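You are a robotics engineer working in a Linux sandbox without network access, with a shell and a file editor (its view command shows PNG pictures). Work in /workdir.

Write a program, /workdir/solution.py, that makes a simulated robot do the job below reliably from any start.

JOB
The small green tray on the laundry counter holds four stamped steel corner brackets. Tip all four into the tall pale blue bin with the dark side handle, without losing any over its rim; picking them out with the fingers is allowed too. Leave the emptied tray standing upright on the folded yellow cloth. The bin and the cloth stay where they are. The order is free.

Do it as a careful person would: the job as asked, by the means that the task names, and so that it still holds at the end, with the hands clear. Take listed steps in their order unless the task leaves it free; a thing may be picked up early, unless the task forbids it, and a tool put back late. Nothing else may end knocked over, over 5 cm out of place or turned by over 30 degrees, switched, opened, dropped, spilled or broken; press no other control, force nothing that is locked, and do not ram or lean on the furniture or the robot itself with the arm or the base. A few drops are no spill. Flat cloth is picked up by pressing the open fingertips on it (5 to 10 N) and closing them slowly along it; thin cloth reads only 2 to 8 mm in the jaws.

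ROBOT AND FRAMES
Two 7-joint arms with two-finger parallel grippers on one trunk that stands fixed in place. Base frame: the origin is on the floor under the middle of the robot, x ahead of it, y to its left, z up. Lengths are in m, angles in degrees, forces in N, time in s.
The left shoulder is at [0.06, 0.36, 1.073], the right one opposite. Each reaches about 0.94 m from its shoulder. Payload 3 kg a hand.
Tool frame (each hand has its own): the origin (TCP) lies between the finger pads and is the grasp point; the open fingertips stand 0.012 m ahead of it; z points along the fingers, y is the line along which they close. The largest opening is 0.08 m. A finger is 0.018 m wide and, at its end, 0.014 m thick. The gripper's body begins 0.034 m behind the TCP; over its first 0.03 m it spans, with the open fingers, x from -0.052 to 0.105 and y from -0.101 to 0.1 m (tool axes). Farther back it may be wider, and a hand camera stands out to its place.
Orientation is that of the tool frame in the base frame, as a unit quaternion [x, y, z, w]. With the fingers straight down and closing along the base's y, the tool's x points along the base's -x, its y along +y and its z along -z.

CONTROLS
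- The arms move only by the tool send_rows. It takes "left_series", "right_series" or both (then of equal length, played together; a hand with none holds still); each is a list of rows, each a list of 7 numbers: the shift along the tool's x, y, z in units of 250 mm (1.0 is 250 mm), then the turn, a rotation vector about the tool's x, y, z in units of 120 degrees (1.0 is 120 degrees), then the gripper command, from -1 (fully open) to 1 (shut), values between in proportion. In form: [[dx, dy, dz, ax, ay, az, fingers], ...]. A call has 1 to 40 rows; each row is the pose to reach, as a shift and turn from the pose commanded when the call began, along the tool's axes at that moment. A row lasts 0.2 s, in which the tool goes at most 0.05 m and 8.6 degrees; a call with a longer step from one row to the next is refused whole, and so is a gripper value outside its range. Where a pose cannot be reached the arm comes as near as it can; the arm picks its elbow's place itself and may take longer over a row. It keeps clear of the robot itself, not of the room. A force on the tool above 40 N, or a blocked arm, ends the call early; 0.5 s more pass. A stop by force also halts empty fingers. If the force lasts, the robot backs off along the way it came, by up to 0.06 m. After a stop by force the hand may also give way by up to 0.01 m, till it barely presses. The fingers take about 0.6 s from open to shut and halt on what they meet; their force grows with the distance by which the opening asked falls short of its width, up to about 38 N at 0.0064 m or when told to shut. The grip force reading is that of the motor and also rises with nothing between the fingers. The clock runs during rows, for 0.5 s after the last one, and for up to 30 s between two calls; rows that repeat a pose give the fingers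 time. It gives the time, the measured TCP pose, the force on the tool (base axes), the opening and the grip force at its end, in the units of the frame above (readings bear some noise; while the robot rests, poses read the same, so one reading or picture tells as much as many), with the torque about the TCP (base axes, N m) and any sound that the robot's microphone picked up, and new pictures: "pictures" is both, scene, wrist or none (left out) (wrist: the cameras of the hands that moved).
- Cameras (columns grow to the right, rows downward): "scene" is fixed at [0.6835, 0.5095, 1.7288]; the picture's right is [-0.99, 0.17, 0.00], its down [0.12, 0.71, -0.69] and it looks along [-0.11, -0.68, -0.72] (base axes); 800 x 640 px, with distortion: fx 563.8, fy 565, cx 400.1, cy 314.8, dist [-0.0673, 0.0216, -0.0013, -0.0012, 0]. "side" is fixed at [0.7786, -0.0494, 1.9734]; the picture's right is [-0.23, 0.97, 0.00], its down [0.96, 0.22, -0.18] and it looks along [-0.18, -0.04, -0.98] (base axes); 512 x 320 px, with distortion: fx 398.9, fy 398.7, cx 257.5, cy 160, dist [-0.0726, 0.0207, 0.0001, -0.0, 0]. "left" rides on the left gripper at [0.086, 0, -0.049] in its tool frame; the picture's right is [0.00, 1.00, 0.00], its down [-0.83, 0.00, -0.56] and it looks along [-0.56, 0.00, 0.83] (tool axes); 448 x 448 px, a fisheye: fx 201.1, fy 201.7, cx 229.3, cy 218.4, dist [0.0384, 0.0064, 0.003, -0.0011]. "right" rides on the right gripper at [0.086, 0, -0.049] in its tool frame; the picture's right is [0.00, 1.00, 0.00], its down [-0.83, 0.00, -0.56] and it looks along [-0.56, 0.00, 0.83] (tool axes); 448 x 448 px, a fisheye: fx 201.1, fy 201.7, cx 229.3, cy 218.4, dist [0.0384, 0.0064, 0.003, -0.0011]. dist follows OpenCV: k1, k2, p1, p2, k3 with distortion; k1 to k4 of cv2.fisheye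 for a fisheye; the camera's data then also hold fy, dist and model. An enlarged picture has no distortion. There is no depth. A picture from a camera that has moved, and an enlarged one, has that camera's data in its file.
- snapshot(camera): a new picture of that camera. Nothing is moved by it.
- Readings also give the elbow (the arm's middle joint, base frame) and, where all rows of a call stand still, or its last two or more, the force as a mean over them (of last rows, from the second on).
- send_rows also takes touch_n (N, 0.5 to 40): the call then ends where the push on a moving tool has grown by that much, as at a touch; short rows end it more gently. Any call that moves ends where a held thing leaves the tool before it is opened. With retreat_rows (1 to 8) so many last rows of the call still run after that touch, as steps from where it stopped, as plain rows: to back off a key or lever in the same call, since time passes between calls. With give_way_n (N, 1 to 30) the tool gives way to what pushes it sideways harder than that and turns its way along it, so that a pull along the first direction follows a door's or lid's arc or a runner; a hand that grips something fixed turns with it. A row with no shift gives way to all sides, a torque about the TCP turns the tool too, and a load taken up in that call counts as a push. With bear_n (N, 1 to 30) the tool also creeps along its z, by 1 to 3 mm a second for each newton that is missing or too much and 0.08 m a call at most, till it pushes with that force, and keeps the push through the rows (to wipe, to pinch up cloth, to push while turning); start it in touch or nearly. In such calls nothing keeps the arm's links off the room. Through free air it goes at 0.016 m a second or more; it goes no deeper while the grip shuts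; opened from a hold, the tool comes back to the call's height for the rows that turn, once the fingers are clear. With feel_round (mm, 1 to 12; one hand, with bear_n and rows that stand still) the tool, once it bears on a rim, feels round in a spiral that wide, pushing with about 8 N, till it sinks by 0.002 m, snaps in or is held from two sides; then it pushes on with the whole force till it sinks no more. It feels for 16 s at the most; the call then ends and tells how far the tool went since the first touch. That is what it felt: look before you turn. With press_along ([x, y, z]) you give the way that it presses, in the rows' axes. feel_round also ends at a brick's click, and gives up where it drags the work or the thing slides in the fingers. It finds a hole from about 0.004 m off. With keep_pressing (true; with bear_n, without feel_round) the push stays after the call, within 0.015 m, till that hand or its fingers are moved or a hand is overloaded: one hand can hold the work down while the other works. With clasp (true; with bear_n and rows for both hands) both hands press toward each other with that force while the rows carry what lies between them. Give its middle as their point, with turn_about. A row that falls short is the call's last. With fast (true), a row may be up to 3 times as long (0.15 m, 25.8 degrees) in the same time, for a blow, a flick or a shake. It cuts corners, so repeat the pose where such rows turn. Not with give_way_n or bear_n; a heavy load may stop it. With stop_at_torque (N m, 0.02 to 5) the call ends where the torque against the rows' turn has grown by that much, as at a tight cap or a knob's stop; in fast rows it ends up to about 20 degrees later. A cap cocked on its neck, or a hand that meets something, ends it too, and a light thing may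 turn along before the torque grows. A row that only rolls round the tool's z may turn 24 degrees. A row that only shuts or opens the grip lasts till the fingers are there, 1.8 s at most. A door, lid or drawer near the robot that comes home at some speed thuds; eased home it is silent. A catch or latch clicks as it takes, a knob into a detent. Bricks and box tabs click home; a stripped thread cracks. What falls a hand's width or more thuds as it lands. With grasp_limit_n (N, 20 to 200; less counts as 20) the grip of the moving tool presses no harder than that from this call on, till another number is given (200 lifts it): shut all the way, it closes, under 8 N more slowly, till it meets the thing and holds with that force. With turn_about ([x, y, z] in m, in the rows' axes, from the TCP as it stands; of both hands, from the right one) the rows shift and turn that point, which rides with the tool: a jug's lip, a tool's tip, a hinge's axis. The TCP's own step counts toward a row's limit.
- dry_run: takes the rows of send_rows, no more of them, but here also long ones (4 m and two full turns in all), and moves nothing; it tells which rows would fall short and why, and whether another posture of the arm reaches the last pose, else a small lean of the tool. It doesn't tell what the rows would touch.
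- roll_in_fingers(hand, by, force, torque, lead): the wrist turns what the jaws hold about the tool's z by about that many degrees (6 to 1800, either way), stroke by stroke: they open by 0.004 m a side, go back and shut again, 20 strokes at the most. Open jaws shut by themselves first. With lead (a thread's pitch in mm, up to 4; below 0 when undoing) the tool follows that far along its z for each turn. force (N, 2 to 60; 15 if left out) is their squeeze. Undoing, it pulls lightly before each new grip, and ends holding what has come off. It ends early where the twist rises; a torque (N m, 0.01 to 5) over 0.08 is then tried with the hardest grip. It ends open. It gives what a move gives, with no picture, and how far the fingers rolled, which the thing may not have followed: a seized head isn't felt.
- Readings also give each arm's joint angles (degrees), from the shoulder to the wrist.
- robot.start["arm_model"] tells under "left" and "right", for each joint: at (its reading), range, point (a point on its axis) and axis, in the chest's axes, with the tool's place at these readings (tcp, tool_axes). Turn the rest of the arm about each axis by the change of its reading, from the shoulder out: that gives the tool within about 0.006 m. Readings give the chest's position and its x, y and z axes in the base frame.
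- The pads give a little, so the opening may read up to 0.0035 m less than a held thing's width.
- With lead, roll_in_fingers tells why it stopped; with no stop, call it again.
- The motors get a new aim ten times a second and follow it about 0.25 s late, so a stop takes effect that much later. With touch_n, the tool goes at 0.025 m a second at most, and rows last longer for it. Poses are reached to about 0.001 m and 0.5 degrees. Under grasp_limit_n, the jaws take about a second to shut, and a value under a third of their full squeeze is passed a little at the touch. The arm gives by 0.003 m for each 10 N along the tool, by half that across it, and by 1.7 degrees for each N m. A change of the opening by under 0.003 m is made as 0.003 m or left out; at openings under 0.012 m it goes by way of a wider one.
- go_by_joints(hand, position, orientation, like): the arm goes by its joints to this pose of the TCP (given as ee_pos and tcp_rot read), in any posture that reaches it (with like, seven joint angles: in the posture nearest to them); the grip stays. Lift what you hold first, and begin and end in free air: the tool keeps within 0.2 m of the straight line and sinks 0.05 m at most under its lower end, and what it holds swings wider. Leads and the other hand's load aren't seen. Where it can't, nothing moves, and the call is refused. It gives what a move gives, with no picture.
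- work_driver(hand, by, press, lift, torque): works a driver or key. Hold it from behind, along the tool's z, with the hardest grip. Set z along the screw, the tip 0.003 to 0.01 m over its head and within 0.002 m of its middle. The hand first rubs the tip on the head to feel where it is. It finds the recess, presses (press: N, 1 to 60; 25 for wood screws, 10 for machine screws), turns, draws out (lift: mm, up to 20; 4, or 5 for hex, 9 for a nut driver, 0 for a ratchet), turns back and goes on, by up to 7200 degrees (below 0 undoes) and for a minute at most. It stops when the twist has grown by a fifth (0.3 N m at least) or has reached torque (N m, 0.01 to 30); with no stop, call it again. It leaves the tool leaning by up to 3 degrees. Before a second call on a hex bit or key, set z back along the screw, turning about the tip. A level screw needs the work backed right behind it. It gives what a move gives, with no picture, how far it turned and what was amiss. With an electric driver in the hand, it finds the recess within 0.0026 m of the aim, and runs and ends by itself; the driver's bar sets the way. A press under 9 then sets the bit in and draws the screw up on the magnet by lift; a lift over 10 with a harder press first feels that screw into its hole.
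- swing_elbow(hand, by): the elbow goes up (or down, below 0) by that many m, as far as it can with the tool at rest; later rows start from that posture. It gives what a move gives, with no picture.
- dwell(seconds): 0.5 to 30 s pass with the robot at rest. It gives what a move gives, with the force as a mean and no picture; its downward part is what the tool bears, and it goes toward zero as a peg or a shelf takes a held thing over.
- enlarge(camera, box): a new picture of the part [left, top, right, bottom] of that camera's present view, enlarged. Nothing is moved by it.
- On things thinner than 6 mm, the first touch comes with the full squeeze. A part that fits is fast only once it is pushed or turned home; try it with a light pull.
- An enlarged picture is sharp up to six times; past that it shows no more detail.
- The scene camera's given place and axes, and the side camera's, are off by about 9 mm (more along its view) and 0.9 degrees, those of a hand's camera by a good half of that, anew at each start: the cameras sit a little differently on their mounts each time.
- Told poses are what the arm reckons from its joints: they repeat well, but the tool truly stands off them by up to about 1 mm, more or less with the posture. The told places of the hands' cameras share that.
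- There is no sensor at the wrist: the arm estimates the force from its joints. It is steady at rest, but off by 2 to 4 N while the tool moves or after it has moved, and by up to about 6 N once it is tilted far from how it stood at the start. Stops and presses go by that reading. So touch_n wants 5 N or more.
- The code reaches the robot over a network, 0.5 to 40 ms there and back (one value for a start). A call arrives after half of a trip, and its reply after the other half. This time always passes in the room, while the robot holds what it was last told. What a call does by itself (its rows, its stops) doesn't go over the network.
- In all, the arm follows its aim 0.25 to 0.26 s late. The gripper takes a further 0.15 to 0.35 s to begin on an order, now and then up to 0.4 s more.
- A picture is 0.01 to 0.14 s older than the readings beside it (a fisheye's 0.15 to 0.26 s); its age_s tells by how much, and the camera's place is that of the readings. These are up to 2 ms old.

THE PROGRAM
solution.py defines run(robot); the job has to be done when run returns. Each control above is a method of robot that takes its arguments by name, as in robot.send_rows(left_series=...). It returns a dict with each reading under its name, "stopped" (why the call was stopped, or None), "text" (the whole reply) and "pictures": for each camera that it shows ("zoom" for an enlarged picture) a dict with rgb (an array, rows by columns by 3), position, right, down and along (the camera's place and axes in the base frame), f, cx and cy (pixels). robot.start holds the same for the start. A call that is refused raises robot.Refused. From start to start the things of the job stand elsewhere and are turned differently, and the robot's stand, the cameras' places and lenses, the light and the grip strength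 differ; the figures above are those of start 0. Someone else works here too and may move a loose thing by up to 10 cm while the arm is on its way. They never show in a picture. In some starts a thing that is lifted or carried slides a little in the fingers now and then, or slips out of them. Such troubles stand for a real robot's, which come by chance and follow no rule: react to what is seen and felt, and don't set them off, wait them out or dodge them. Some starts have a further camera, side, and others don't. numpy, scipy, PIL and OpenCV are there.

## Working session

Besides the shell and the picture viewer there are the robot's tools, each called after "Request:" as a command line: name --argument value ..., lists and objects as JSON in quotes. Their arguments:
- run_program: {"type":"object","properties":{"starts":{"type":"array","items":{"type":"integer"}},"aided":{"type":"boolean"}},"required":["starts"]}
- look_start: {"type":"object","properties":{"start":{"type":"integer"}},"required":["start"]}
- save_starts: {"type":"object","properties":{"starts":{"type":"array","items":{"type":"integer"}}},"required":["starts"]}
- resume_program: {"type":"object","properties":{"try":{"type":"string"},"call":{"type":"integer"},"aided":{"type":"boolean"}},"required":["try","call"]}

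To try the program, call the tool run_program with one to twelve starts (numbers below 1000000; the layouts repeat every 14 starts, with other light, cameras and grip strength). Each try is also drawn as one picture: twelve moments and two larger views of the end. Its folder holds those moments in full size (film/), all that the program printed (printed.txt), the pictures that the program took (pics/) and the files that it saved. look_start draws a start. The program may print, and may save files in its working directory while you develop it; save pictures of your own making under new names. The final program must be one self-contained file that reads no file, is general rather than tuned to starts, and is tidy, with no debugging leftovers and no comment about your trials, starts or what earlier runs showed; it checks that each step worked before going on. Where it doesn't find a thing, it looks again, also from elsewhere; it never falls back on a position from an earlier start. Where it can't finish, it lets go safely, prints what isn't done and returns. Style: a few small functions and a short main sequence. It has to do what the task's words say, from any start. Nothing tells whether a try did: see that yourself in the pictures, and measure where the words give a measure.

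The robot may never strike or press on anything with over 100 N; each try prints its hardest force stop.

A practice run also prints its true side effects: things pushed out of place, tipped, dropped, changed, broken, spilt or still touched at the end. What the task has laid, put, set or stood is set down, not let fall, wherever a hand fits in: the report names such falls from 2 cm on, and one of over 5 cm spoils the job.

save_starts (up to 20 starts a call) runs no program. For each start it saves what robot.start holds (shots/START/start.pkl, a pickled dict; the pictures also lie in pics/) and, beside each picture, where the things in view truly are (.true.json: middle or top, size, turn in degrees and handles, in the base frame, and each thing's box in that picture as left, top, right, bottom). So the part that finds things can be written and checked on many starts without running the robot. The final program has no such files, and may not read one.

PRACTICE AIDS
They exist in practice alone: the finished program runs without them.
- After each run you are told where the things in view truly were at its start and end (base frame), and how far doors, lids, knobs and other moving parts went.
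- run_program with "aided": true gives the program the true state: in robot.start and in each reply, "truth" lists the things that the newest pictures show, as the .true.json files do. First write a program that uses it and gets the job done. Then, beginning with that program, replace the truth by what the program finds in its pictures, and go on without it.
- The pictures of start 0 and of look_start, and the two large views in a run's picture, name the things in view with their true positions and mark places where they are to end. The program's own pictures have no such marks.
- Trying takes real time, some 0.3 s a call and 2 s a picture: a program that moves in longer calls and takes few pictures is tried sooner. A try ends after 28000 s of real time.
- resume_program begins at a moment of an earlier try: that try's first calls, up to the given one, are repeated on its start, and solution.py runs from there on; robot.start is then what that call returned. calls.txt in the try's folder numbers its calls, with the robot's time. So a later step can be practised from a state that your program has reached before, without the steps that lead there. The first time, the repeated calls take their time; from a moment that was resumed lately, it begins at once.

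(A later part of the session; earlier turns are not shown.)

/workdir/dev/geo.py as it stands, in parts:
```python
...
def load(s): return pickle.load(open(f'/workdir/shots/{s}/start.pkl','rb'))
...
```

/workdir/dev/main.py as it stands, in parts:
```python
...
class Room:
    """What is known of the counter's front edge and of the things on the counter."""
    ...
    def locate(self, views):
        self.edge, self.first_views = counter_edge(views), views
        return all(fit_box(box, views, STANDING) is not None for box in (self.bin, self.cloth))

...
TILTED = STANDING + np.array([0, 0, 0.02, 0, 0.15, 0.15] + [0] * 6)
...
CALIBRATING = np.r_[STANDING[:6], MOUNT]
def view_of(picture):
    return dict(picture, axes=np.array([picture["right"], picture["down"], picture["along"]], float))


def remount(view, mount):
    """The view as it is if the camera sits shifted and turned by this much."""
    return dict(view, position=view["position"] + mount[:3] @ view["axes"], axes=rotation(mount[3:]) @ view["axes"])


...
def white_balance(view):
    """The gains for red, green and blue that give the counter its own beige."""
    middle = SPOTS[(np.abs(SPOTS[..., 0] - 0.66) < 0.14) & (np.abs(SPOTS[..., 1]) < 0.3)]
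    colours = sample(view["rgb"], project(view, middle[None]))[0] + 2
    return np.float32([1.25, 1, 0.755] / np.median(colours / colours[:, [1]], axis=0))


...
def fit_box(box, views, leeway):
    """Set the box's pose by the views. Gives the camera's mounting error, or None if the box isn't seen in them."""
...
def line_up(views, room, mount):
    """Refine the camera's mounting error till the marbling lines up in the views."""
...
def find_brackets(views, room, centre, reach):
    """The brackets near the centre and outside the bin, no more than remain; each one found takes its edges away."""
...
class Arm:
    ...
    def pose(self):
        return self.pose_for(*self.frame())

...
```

View /workdir/dev/looks016.png

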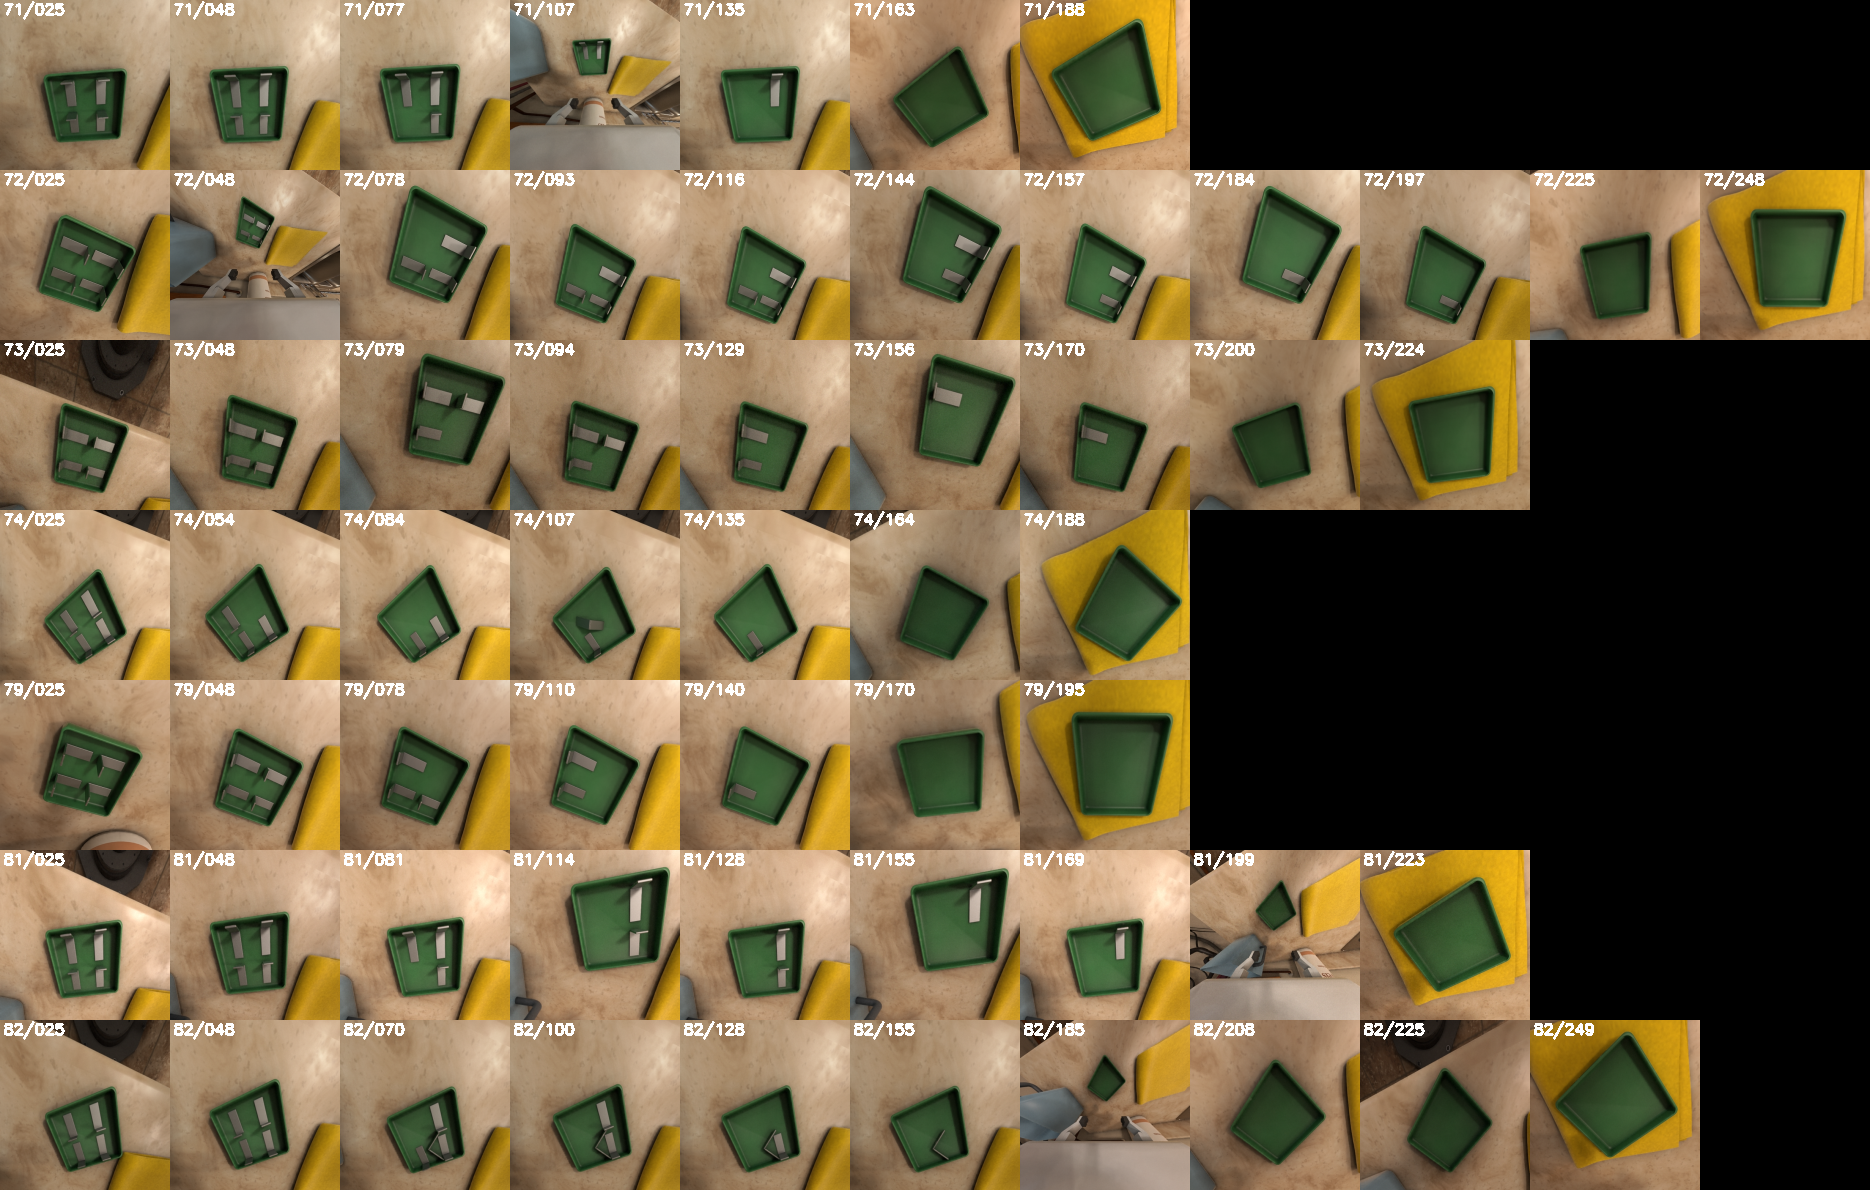

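```bash
cd /workdir; ls runs/016_start74/pics | grep png | tr '\n' ' '; echo; for f in 016_start71/pics/107 016_start71/pics/077 016_start72/pics/048; do python -c "
import json,sys; d=json.load(open('runs/${f}_zoom.json')); print(d)"; done; python - <<'E'
import glob,cv2,json,numpy as np
n=0;tot=0
for z in sorted(glob.glob('runs/01[56]_*/pics/*_zoom.json')):
    d=json.load(open(z)); tot+=1
    if d['f']<450: print(z,round(d['f']))
print(tot)
P=sorted(glob.glob('runs/016_start74/pics/*_right.png'))[-5:]
cv2.imwrite('dev/v.png',np.hstack([cv2.imread(p) for p in P])); print(P)
E
```

```text
000_left.png 000_right.png 000_scene.png 000_side.png 005_right.png 008_right.png 012_right.png 015_right.png 018_right.png 021_zoom.png 025_zoom.png 028_zoom.png 032_right.png 041_right.png 047_right.png 051_zoom.png 054_zoom.png 058_zoom.png 062_right.png 071_right.png 077_right.png 081_zoom.png 084_zoom.png 088_zoom.png 092_right.png 100_right.png 104_zoom.png 107_zoom.png 111_zoom.png 114_right.png 123_right.png 129_right.png 132_zoom.png 135_zoom.png 139_zoom.png 142_right.png 150_right.png 157_left.png 161_zoom.png 164_zoom.png 167_zoom.png 170_left.png 173_left.png 182_left.png 185_zoom.png 188_zoom.png 192_zoom.png 194_left.png 
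{'position': [0.6393, -0.0131, 1.1199], 'right': [-0.2545, 0.9671, 0.0058], 'down': [0.8002, 0.2072, 0.5628], 'along': [0.5431, 0.1479, -0.8265], 'f': 104.5, 'cx': 223.8, 'cy': 223.8, 'age_s': 0.228}
{'position': [0.6349, -0.016, 1.1604], 'right': [-0.2532, 0.9674, -0.0015], 'down': [0.8009, 0.2105, 0.5607], 'along': [0.5427, 0.1407, -0.8281], 'f': 279.7, 'cx': 223.3, 'cy': 453.9, 'age_s': 0.229}
{'position': [0.6367, 0.002, 1.1207], 'right': [-0.2716, 0.9624, 0.0032], 'down': [0.7973, 0.2232, 0.5607], 'along': [0.5389, 0.1548, -0.828], 'f': 104.5, 'cx': 223.8, 'cy': 223.8, 'age_s': 0.221}
runs/015_start59/pics/021_zoom.json 447
runs/015_start59/pics/025_zoom.json 274
runs/015_start59/pics/028_zoom.json 447
runs/015_start59/pics/048_zoom.json 275
runs/015_start59/pics/051_zoom.json 447
runs/015_start59/pics/080_zoom.json 448
runs/015_start59/pics/083_zoom.json 278
runs/015_start59/pics/087_zoom.json 447
runs/015_start59/pics/114_zoom.json 449
runs/015_start59/pics/118_zoom.json 276
runs/015_start59/pics/148_zoom.json 444
runs/015_start59/pics/151_zoom.json 279
runs/015_start59/pics/154_zoom.json 447
runs/015_start59/pics/178_zoom.json 447
runs/015_start59/pics/181_zoom.json 405
runs/015_start59/pics/185_zoom.json 444
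runs/015_start59/pics/203_zoom.json 441
runs/015_start59/pics/206_zoom.json 408
runs/015_start59/pics/209_zoom.json 441
runs/015_start60/pics/021_zoom.json 448
runs/015_start60/pics/025_zoom.json 274
runs/015_start60/pics/028_zoom.json 446
runs/015_start60/pics/051_zoom.json 447
runs/015_start60/pics/054_zoom.json 277
runs/015_start60/pics/058_zoom.json 446
runs/015_start60/pics/084_zoom.json 273
runs/015_start60/pics/110_zoom.json 450
runs/015_start60/pics/113_zoom.json 276
runs/015_start60/pics/116_zoom.json 446
runs/015_start60/pics/139_zoom.json 444
runs/015_start60/pics/142_zoom.json 340
runs/015_start60/pics/145_zoom.json 447
runs/015_start60/pics/163_zoom.json 444
runs/015_start60/pics/167_zoom.json 338
runs/015_start60/pics/170_zoom.json 444
runs/015_start61/pics/021_zoom.json 400
runs/015_start61/pics/025_zoom.json 423
runs/015_start61/pics/028_zoom.json 402
runs/015_start61/pics/048_zoom.json 275
runs/015_start61/pics/077_zoom.json 273
runs/015_start61/pics/081_zoom.json 448
runs/015_start61/pics/107_zoom.json 272
runs/015_start61/pics/131_zoom.json 448
runs/015_start61/pics/135_zoom.json 274
runs/015_start61/pics/160_zoom.json 448
runs/015_start61/pics/163_zoom.json 335
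runs/015_start61/pics/185_zoom.json 445
runs/015_start61/pics/188_zoom.json 340
runs/015_start61/pics/191_zoom.json 437
runs/015_start62/pics/025_zoom.json 421
runs/015_start62/pics/044_zoom.json 448
runs/015_start62/pics/048_zoom.json 336
runs/015_start62/pics/074_zoom.json 448
runs/015_start62/pics/077_zoom.json 336
runs/015_start62/pics/081_zoom.json 447
runs/015_start62/pics/103_zoom.json 445
runs/015_start62/pics/107_zoom.json 336
runs/015_start62/pics/110_zoom.json 448
runs/015_start62/pics/131_zoom.json 447
runs/015_start62/pics/135_zoom.json 335
runs/015_start62/pics/138_zoom.json 447
runs/015_start62/pics/162_zoom.json 448
runs/015_start62/pics/165_zoom.json 104
runs/015_start62/pics/187_zoom.json 438
runs/015_start62/pics/190_zoom.json 340
runs/015_start62/pics/193_zoom.json 441
runs/015_start63/pics/021_zoom.json 441
runs/015_start63/pics/025_zoom.json 274
runs/015_start63/pics/028_zoom.json 442
runs/015_start63/pics/045_zoom.json 448
runs/015_start63/pics/048_zoom.json 278
runs/015_start63/pics/052_zoom.json 447
runs/015_start63/pics/074_zoom.json 276
runs/015_start63/pics/078_zoom.json 447
runs/015_start63/pics/106_zoom.json 447
runs/015_start63/pics/109_zoom.json 272
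runs/015_start63/pics/113_zoom.json 447
runs/015_start63/pics/140_zoom.json 448
runs/015_start63/pics/143_zoom.json 278
runs/015_start63/pics/146_zoom.json 447
runs/015_start63/pics/175_zoom.json 273
runs/015_start63/pics/178_zoom.json 448
runs/015_start63/pics/193_zoom.json 447
runs/015_start63/pics/196_zoom.json 278
runs/015_start63/pics/199_zoom.json 447
runs/015_start63/pics/223_zoom.json 447
runs/015_start63/pics/226_zoom.json 338
runs/015_start63/pics/229_zoom.json 447
runs/015_start63/pics/246_zoom.json 445
runs/015_start63/pics/250_zoom.json 338
runs/015_start63/pics/253_zoom.json 445
runs/015_start64/pics/021_zoom.json 445
runs/015_start64/pics/025_zoom.json 276
runs/015_start64/pics/054_zoom.json 271
runs/015_start64/pics/058_zoom.json 448
runs/015_start64/pics/081_zoom.json 444
runs/015_start64/pics/084_zoom.json 275
runs/015_start64/pics/088_zoom.json 448
runs/015_start64/pics/110_zoom.json 448
runs/015_start64/pics/113_zoom.json 276
runs/015_start64/pics/116_zoom.json 444
runs/015_start64/pics/135_zoom.json 273
runs/015_start64/pics/138_zoom.json 447
runs/015_start64/pics/160_zoom.json 447
runs/015_start64/pics/163_zoom.json 273
runs/015_start64/pics/167_zoom.json 447
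runs/015_start64/pics/185_zoom.json 442
runs/015_start64/pics/188_zoom.json 336
runs/015_start64/pics/191_zoom.json 445
runs/015_start65/pics/048_zoom.json 338
runs/015_start65/pics/051_zoom.json 447
runs/015_start65/pics/074_zoom.json 448
runs/015_start65/pics/077_zoom.json 340
runs/015_start65/pics/081_zoom.json 447
runs/015_start65/pics/105_zoom.json 447
runs/015_start65/pics/109_zoom.json 338
runs/015_start65/pics/137_zoom.json 335
runs/015_start65/pics/140_zoom.json 447
runs/015_start65/pics/162_zoom.json 448
runs/015_start65/pics/165_zoom.json 398
runs/015_start65/pics/186_zoom.json 445
runs/015_start65/pics/189_zoom.json 340
runs/015_start65/pics/193_zoom.json 445
runs/015_start66/pics/025_zoom.json 338
runs/015_start66/pics/028_zoom.json 447
runs/015_start66/pics/051_zoom.json 448
runs/015_start66/pics/054_zoom.json 337
runs/015_start66/pics/081_zoom.json 447
runs/015_start66/pics/084_zoom.json 341
runs/015_start66/pics/113_zoom.json 335
runs/015_start66/pics/135_zoom.json 339
runs/015_start66/pics/138_zoom.json 447
runs/015_start66/pics/165_zoom.json 403
runs/015_start66/pics/169_zoom.json 447
runs/015_start66/pics/187_zoom.json 445
runs/015_start66/pics/190_zoom.json 337
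runs/015_start66/pics/193_zoom.json 445
runs/015_start67/pics/025_zoom.json 274
runs/015_start67/pics/048_zoom.json 104
runs/015_start67/pics/051_zoom.json 447
runs/015_start67/pics/078_zoom.json 447
runs/015_start67/pics/081_zoom.json 278
runs/015_start67/pics/110_zoom.json 448
runs/015_start67/pics/114_zoom.json 275
runs/015_start67/pics/117_zoom.json 445
runs/015_start67/pics/142_zoom.json 440
runs/015_start67/pics/145_zoom.json 276
runs/015_start67/pics/170_zoom.json 447
runs/015_start67/pics/173_zoom.json 276
runs/015_start67/pics/177_zoom.json 447
runs/015_start67/pics/195_zoom.json 441
runs/015_start67/pics/198_zoom.json 408
runs/015_start67/pics/201_zoom.json 440
runs/015_start68/pics/021_zoom.json 447
runs/015_start68/pics/025_zoom.json 274
runs/015_start68/pics/044_zoom.json 448
runs/015_start68/pics/048_zoom.json 274
runs/015_start68/pics/051_zoom.json 447
runs/015_start68/pics/074_zoom.json 444
runs/015_start68/pics/077_zoom.json 276
runs/015_start68/pics/097_zoom.json 448
runs/015_start68/pics/100_zoom.json 278
runs/015_start68/pics/104_zoom.json 447
runs/015_start68/pics/129_zoom.json 276
runs/015_start68/pics/132_zoom.json 447
runs/015_start68/pics/153_zoom.json 444
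runs/015_start68/pics/156_zoom.json 272
runs/015_start68/pics/181_zoom.json 448
runs/015_start68/pics/184_zoom.json 336
runs/015_start68/pics/187_zoom.json 448
runs/015_start68/pics/207_zoom.json 276
runs/015_start68/pics/210_zoom.json 447
runs/015_start68/pics/228_zoom.json 438
runs/015_start68/pics/231_zoom.json 405
runs/015_start68/pics/234_zoom.json 441
runs/015_start68/pics/241_zoom.json 442
runs/015_start68/pics/244_zoom.json 341
runs/015_start68/pics/247_zoom.json 442
runs/015_start69/pics/021_zoom.json 448
runs/015_start69/pics/025_zoom.json 273
runs/015_start69/pics/045_zoom.json 448
runs/015_start69/pics/048_zoom.json 104
runs/015_start69/pics/052_zoom.json 449
runs/015_start69/pics/078_zoom.json 443
runs/015_start69/pics/082_zoom.json 275
runs/015_start69/pics/110_zoom.json 449
runs/015_start69/pics/114_zoom.json 276
runs/015_start69/pics/117_zoom.json 448
runs/015_start69/pics/142_zoom.json 449
runs/015_start69/pics/145_zoom.json 276
runs/015_start69/pics/148_zoom.json 447
runs/015_start69/pics/172_zoom.json 448
runs/015_start69/pics/175_zoom.json 104
runs/015_start69/pics/178_zoom.json 447
runs/015_start69/pics/196_zoom.json 441
runs/015_start69/pics/199_zoom.json 336
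runs/015_start69/pics/202_zoom.json 441
runs/015_start70/pics/021_zoom.json 390
runs/015_start70/pics/025_zoom.json 335
runs/015_start70/pics/049_zoom.json 276
runs/015_start70/pics/052_zoom.json 447
runs/015_start70/pics/075_zoom.json 448
runs/015_start70/pics/078_zoom.json 338
runs/015_start70/pics/082_zoom.json 447
runs/015_start70/pics/107_zoom.json 336
runs/015_start70/pics/111_zoom.json 446
runs/015_start70/pics/132_zoom.json 447
runs/015_start70/pics/135_zoom.json 339
runs/015_start70/pics/163_zoom.json 335
runs/015_start70/pics/183_zoom.json 447
runs/015_start70/pics/187_zoom.json 339
runs/015_start70/pics/190_zoom.json 448
runs/015_start70/pics/207_zoom.json 442
runs/015_start70/pics/211_zoom.json 404
runs/015_start70/pics/214_zoom.json 441
runs/016_start71/pics/021_zoom.json 448
runs/016_start71/pics/025_zoom.json 337
runs/016_start71/pics/028_zoom.json 447
runs/016_start71/pics/048_zoom.json 274
runs/016_start71/pics/074_zoom.json 448
runs/016_start71/pics/077_zoom.json 280
runs/016_start71/pics/107_zoom.json 104
runs/016_start71/pics/131_zoom.json 447
runs/016_start71/pics/135_zoom.json 274
runs/016_start71/pics/138_zoom.json 448
runs/016_start71/pics/160_zoom.json 448
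runs/016_start71/pics/163_zoom.json 339
runs/016_start71/pics/167_zoom.json 446
runs/016_start71/pics/185_zoom.json 437
runs/016_start71/pics/188_zoom.json 341
runs/016_start71/pics/191_zoom.json 441
runs/016_start72/pics/021_zoom.json 449
runs/016_start72/pics/025_zoom.json 403
runs/016_start72/pics/045_zoom.json 448
runs/016_start72/pics/048_zoom.json 104
runs/016_start72/pics/052_zoom.json 447
runs/016_start72/pics/075_zoom.json 444
runs/016_start72/pics/078_zoom.json 336
runs/016_start72/pics/093_zoom.json 278
runs/016_start72/pics/097_zoom.json 447
runs/016_start72/pics/113_zoom.json 448
runs/016_start72/pics/116_zoom.json 272
runs/016_start72/pics/140_zoom.json 448
runs/016_start72/pics/144_zoom.json 336
runs/016_start72/pics/154_zoom.json 448
runs/016_start72/pics/157_zoom.json 275
runs/016_start72/pics/181_zoom.json 448
runs/016_start72/pics/184_zoom.json 337
runs/016_start72/pics/197_zoom.json 276
runs/016_start72/pics/200_zoom.json 448
runs/016_start72/pics/221_zoom.json 448
runs/016_start72/pics/225_zoom.json 275
runs/016_start72/pics/245_zoom.json 442
runs/016_start72/pics/248_zoom.json 339
runs/016_start72/pics/252_zoom.json 441
runs/016_start73/pics/021_zoom.json 443
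runs/016_start73/pics/025_zoom.json 276
runs/016_start73/pics/028_zoom.json 445
runs/016_start73/pics/044_zoom.json 447
runs/016_start73/pics/048_zoom.json 278
runs/016_start73/pics/079_zoom.json 337
runs/016_start73/pics/091_zoom.json 447
runs/016_start73/pics/094_zoom.json 276
runs/016_start73/pics/125_zoom.json 443
runs/016_start73/pics/129_zoom.json 275
runs/016_start73/pics/153_zoom.json 447
runs/016_start73/pics/156_zoom.json 337
runs/016_start73/pics/167_zoom.json 448
runs/016_start73/pics/170_zoom.json 278
runs/016_start73/pics/173_zoom.json 447
runs/016_start73/pics/197_zoom.json 449
runs/016_start73/pics/200_zoom.json 336
runs/016_start73/pics/203_zoom.json 448
runs/016_start73/pics/221_zoom.json 442
runs/016_start73/pics/224_zoom.json 341
runs/016_start73/pics/227_zoom.json 438
runs/016_start74/pics/021_zoom.json 447
runs/016_start74/pics/025_zoom.json 275
runs/016_start74/pics/028_zoom.json 447
runs/016_start74/pics/051_zoom.json 444
runs/016_start74/pics/054_zoom.json 276
runs/016_start74/pics/058_zoom.json 448
runs/016_start74/pics/081_zoom.json 447
runs/016_start74/pics/084_zoom.json 275
runs/016_start74/pics/088_zoom.json 448
runs/016_start74/pics/107_zoom.json 275
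runs/016_start74/pics/135_zoom.json 276
runs/016_start74/pics/139_zoom.json 447
runs/016_start74/pics/161_zoom.json 446
runs/016_start74/pics/164_zoom.json 341
runs/016_start74/pics/167_zoom.json 447
runs/016_start74/pics/185_zoom.json 445
runs/016_start74/pics/188_zoom.json 338
runs/016_start74/pics/192_zoom.json 444
runs/016_start75/pics/021_zoom.json 404
runs/016_start75/pics/025_zoom.json 420
runs/016_start75/pics/044_zoom.json 447
runs/016_start75/pics/048_zoom.json 277
runs/016_start75/pics/051_zoom.json 447
runs/016_start75/pics/074_zoom.json 448
runs/016_start75/pics/077_zoom.json 104
runs/016_start75/pics/081_zoom.json 447
runs/016_start75/pics/103_zoom.json 448
runs/016_start75/pics/107_zoom.json 104
runs/016_start75/pics/110_zoom.json 448
runs/016_start75/pics/131_zoom.json 444
runs/016_start75/pics/135_zoom.json 104
runs/016_start75/pics/160_zoom.json 446
runs/016_start75/pics/163_zoom.json 104
runs/016_start75/pics/167_zoom.json 447
runs/016_start75/pics/185_zoom.json 444
runs/016_start75/pics/188_zoom.json 340
runs/016_start75/pics/191_zoom.json 442
runs/016_start76/pics/025_zoom.json 422
runs/016_start76/pics/044_zoom.json 448
runs/016_start76/pics/048_zoom.json 337
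runs/016_start76/pics/077_zoom.json 339
runs/016_start76/pics/081_zoom.json 447
runs/016_start76/pics/103_zoom.json 448
runs/016_start76/pics/106_zoom.json 340
runs/016_start76/pics/110_zoom.json 447
runs/016_start76/pics/131_zoom.json 446
runs/016_start76/pics/135_zoom.json 338
runs/016_start76/pics/138_zoom.json 447
runs/016_start76/pics/160_zoom.json 446
runs/016_start76/pics/163_zoom.json 338
runs/016_start76/pics/167_zoom.json 448
runs/016_start76/pics/185_zoom.json 442
runs/016_start76/pics/188_zoom.json 408
runs/016_start76/pics/191_zoom.json 441
runs/016_start77/pics/021_zoom.json 442
runs/016_start77/pics/025_zoom.json 278
runs/016_start77/pics/028_zoom.json 437
runs/016_start77/pics/045_zoom.json 447
runs/016_start77/pics/048_zoom.json 276
runs/016_start77/pics/052_zoom.json 447
runs/016_start77/pics/081_zoom.json 448
runs/016_start77/pics/084_zoom.json 276
runs/016_start77/pics/116_zoom.json 447
runs/016_start77/pics/119_zoom.json 278
runs/016_start77/pics/122_zoom.json 447
runs/016_start77/pics/149_zoom.json 447
runs/016_start77/pics/152_zoom.json 279
runs/016_start77/pics/155_zoom.json 446
runs/016_start77/pics/179_zoom.json 448
runs/016_start77/pics/182_zoom.json 337
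runs/016_start77/pics/203_zoom.json 445
runs/016_start77/pics/206_zoom.json 338
runs/016_start77/pics/210_zoom.json 447
runs/016_start78/pics/021_zoom.json 448
runs/016_start78/pics/025_zoom.json 276
runs/016_start78/pics/028_zoom.json 447
runs/016_start78/pics/054_zoom.json 275
runs/016_start78/pics/084_zoom.json 278
runs/016_start78/pics/088_zoom.json 448
runs/016_start78/pics/110_zoom.json 444
runs/016_start78/pics/113_zoom.json 278
runs/016_start78/pics/116_zoom.json 447
runs/016_start78/pics/139_zoom.json 448
runs/016_start78/pics/143_zoom.json 278
runs/016_start78/pics/146_zoom.json 447
runs/016_start78/pics/164_zoom.json 445
runs/016_start78/pics/167_zoom.json 340
runs/016_start78/pics/171_zoom.json 441
runs/016_start79/pics/045_zoom.json 447
runs/016_start79/pics/048_zoom.json 339
runs/016_start79/pics/078_zoom.json 337
runs/016_start79/pics/082_zoom.json 447
runs/016_start79/pics/106_zoom.json 444
runs/016_start79/pics/110_zoom.json 335
runs/016_start79/pics/113_zoom.json 448
runs/016_start79/pics/137_zoom.json 447
runs/016_start79/pics/140_zoom.json 337
runs/016_start79/pics/167_zoom.json 448
runs/016_start79/pics/170_zoom.json 404
runs/016_start79/pics/191_zoom.json 444
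runs/016_start79/pics/195_zoom.json 341
runs/016_start79/pics/198_zoom.json 444
runs/016_start80/pics/021_zoom.json 447
runs/016_start80/pics/025_zoom.json 338
runs/016_start80/pics/051_zoom.json 443
runs/016_start80/pics/054_zoom.json 336
runs/016_start80/pics/081_zoom.json 447
runs/016_start80/pics/084_zoom.json 338
runs/016_start80/pics/112_zoom.json 447
runs/016_start80/pics/115_zoom.json 338
runs/016_start80/pics/142_zoom.json 447
runs/016_start80/pics/145_zoom.json 403
runs/016_start80/pics/166_zoom.json 445
runs/016_start80/pics/170_zoom.json 336
runs/016_start80/pics/173_zoom.json 445
runs/016_start81/pics/021_zoom.json 448
runs/016_start81/pics/025_zoom.json 274
runs/016_start81/pics/028_zoom.json 448
runs/016_start81/pics/044_zoom.json 448
runs/016_start81/pics/048_zoom.json 276
runs/016_start81/pics/051_zoom.json 447
runs/016_start81/pics/078_zoom.json 444
runs/016_start81/pics/081_zoom.json 273
runs/016_start81/pics/114_zoom.json 341
runs/016_start81/pics/117_zoom.json 447
runs/016_start81/pics/124_zoom.json 445
runs/016_start81/pics/128_zoom.json 274
runs/016_start81/pics/131_zoom.json 447
runs/016_start81/pics/152_zoom.json 447
runs/016_start81/pics/155_zoom.json 336
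runs/016_start81/pics/159_zoom.json 447
runs/016_start81/pics/166_zoom.json 448
runs/016_start81/pics/169_zoom.json 276
runs/016_start81/pics/172_zoom.json 448
runs/016_start81/pics/196_zoom.json 448
runs/016_start81/pics/199_zoom.json 104
runs/016_start81/pics/202_zoom.json 447
runs/016_start81/pics/220_zoom.json 438
runs/016_start81/pics/223_zoom.json 408
runs/016_start81/pics/226_zoom.json 437
runs/016_start82/pics/021_zoom.json 449
runs/016_start82/pics/025_zoom.json 276
runs/016_start82/pics/028_zoom.json 450
runs/016_start82/pics/048_zoom.json 271
runs/016_start82/pics/051_zoom.json 448
runs/016_start82/pics/067_zoom.json 448
runs/016_start82/pics/070_zoom.json 276
runs/016_start82/pics/074_zoom.json 447
runs/016_start82/pics/100_zoom.json 276
runs/016_start82/pics/103_zoom.json 447
runs/016_start82/pics/128_zoom.json 278
runs/016_start82/pics/131_zoom.json 447
runs/016_start82/pics/152_zoom.json 447
runs/016_start82/pics/155_zoom.json 274
runs/016_start82/pics/158_zoom.json 447
runs/016_start82/pics/182_zoom.json 447
runs/016_start82/pics/185_zoom.json 104
runs/016_start82/pics/188_zoom.json 447
runs/016_start82/pics/205_zoom.json 448
runs/016_start82/pics/208_zoom.json 336
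runs/016_start82/pics/211_zoom.json 447
runs/016_start82/pics/222_zoom.json 444
runs/016_start82/pics/225_zoom.json 275
runs/016_start82/pics/228_zoom.json 447
runs/016_start82/pics/246_zoom.json 439
runs/016_start82/pics/249_zoom.json 410
runs/016_start82/pics/252_zoom.json 441
546
['runs/016_start74/pics/114_right.png', 'runs/016_start74/pics/123_right.png', 'runs/016_start74/pics/129_right.png', 'runs/016_start74/pics/142_right.png', 'runs/016_start74/pics/150_right.png']
```

View /workdir/dev/v.png

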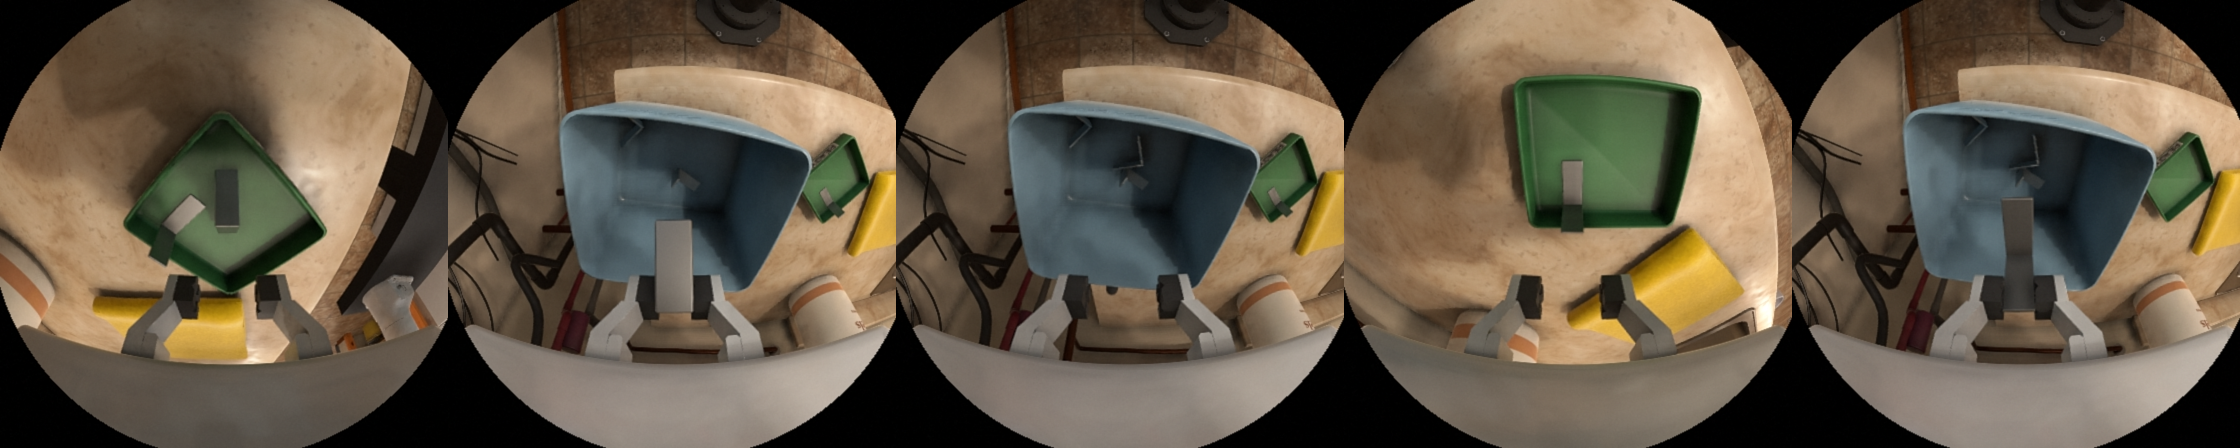

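```bash
cd /workdir/dev; cat > t31.py <<'E'
from main import *; import glob,json
from PIL import Image
np.set_printoptions(precision=3,suppress=True,linewidth=200)
def load(p,g=1): 
    d=json.load(open(p[:-3]+'json')); return view_of(dict(d,position=np.array(d['position']),rgb=np.array(Image.open(p).convert('RGB'))*g))
for run in ('016_start75','016_start71','015_start69','016_start72'):
    D=f'../runs/{run}/pics/'; g=white_balance(load(D+'000_right.png')); room=Room()
    room.locate([load(p,g) for p in sorted(glob.glob(D+'*_right.png'))[1:5]])
    Z=[load(p,g) for p in sorted(glob.glob(D+'*_zoom.png'))]; m=line_up(Z[:3],room,fit_box(room.tray,Z[:3],CALIBRATING))
    for k in range(1,5):
        V=[remount(v,m) for v in Z[3*k:3*k+3]]; ok=fit_box(room.tray,V,TILTED) is not None
        print(run,k,[round(v['f']) for v in V],ok,[round(float(b.match),2) for b in find_brackets(V,room,room.tray.pose[:3],.08)],flush=True)
E
python t31.py
```

```text
016_start75 1 [447, 277, 447] True [0.55, 0.53, 0.48, 0.44]
016_start75 2 [448, 104, 447] True [0.46, 0.45, 0.43]
016_start75 3 [448, 104, 448] True [0.47, 0.45]
016_start75 4 [444, 104, 450] True [0.45]
016_start71 1 [450, 274, 450] True [0.6, 0.58, 0.46, 0.45]
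016_start71 2 [448, 280, 450] True [0.59, 0.56, 0.44]
016_start71 3 [450, 104, 451] True [0.52, 0.52]
016_start71 4 [447, 274, 448] True [0.56]
015_start69 1 [448, 104, 449] True [0.52, 0.5, 0.43, 0.39]
015_start69 2 [443, 275, 450] True [0.58, 0.54, 0.42]
015_start69 3 [449, 276, 448] True [0.54, 0.41]
015_start69 4 [449, 276, 447] True [0.54]
016_start72 1 [448, 104, 447] True [0.48, 0.41, 0.41, 0.41]
016_start72 2 [444, 336, 450] True [0.58, 0.54, 0.51, 0.33]
016_start72 3 [451, 278, 447] True [0.54, 0.53, 0.49, 0.33]
016_start72 4 [448, 272, 451] True [0.55, 0.53, 0.49, 0.34]
```

```bash
cd /workdir; cmp solution.py runs/016_start82/solution.py && cmp solution.py runs/015_start59/solution.py && echo "same file as in both runs"; grep -n "open(\|truth\|pickle\|imwrite\|sys\.\|print(" solution.py; grep -n "^import\|^from" solution.py; grep -n "#" solution.py
```

```text
same file as in both runs
954:        print(f"Stopped: {trouble}.")
958:        print(f"Not done: {room.remaining} of the brackets are not known to be in the bin.")
960:        print("Not done: the tray does not stand on the cloth.")
6:import itertools
7:from collections import namedtuple
9:import cv2
10:import numpy as np
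11:from scipy.ndimage import map_coordinates
12:from scipy.optimize import least_squares
13:from scipy.spatial import ConvexHull
14:from scipy.spatial.transform import Rotation
22:SURE, LIKELY = 0.38, 0.28  # how well a bracket has to match the pictures
30:# Geometry
136:# Pictures
139:STANDING = np.array([0.1, 0.1, 0, 2, 0, 0] + [0] * 6)  # leeway of a box's pose and of the camera's mounting
314:# Brackets: their legs run from the corner along x and y, their width along z
323:RESTS = unit(np.array([(0, 1, 0), (0, 0, 1), (-1, -1, 0)]))  # which way is up when a bracket rests on a flat top
456:# The arms. A hand pose is (x, y, z, yaw, lean along x, lean along y), with the angles in degrees
623:# Looking
697:# Pinching. A tweak shifts a pinch along the tool's axes, then turns it about them
702:ROOMY, CRAMPED = 0.004, -0.002  # the gap round the open fingers that is wanted, and the least that is tried
806:# The tray
862:# The brackets
```

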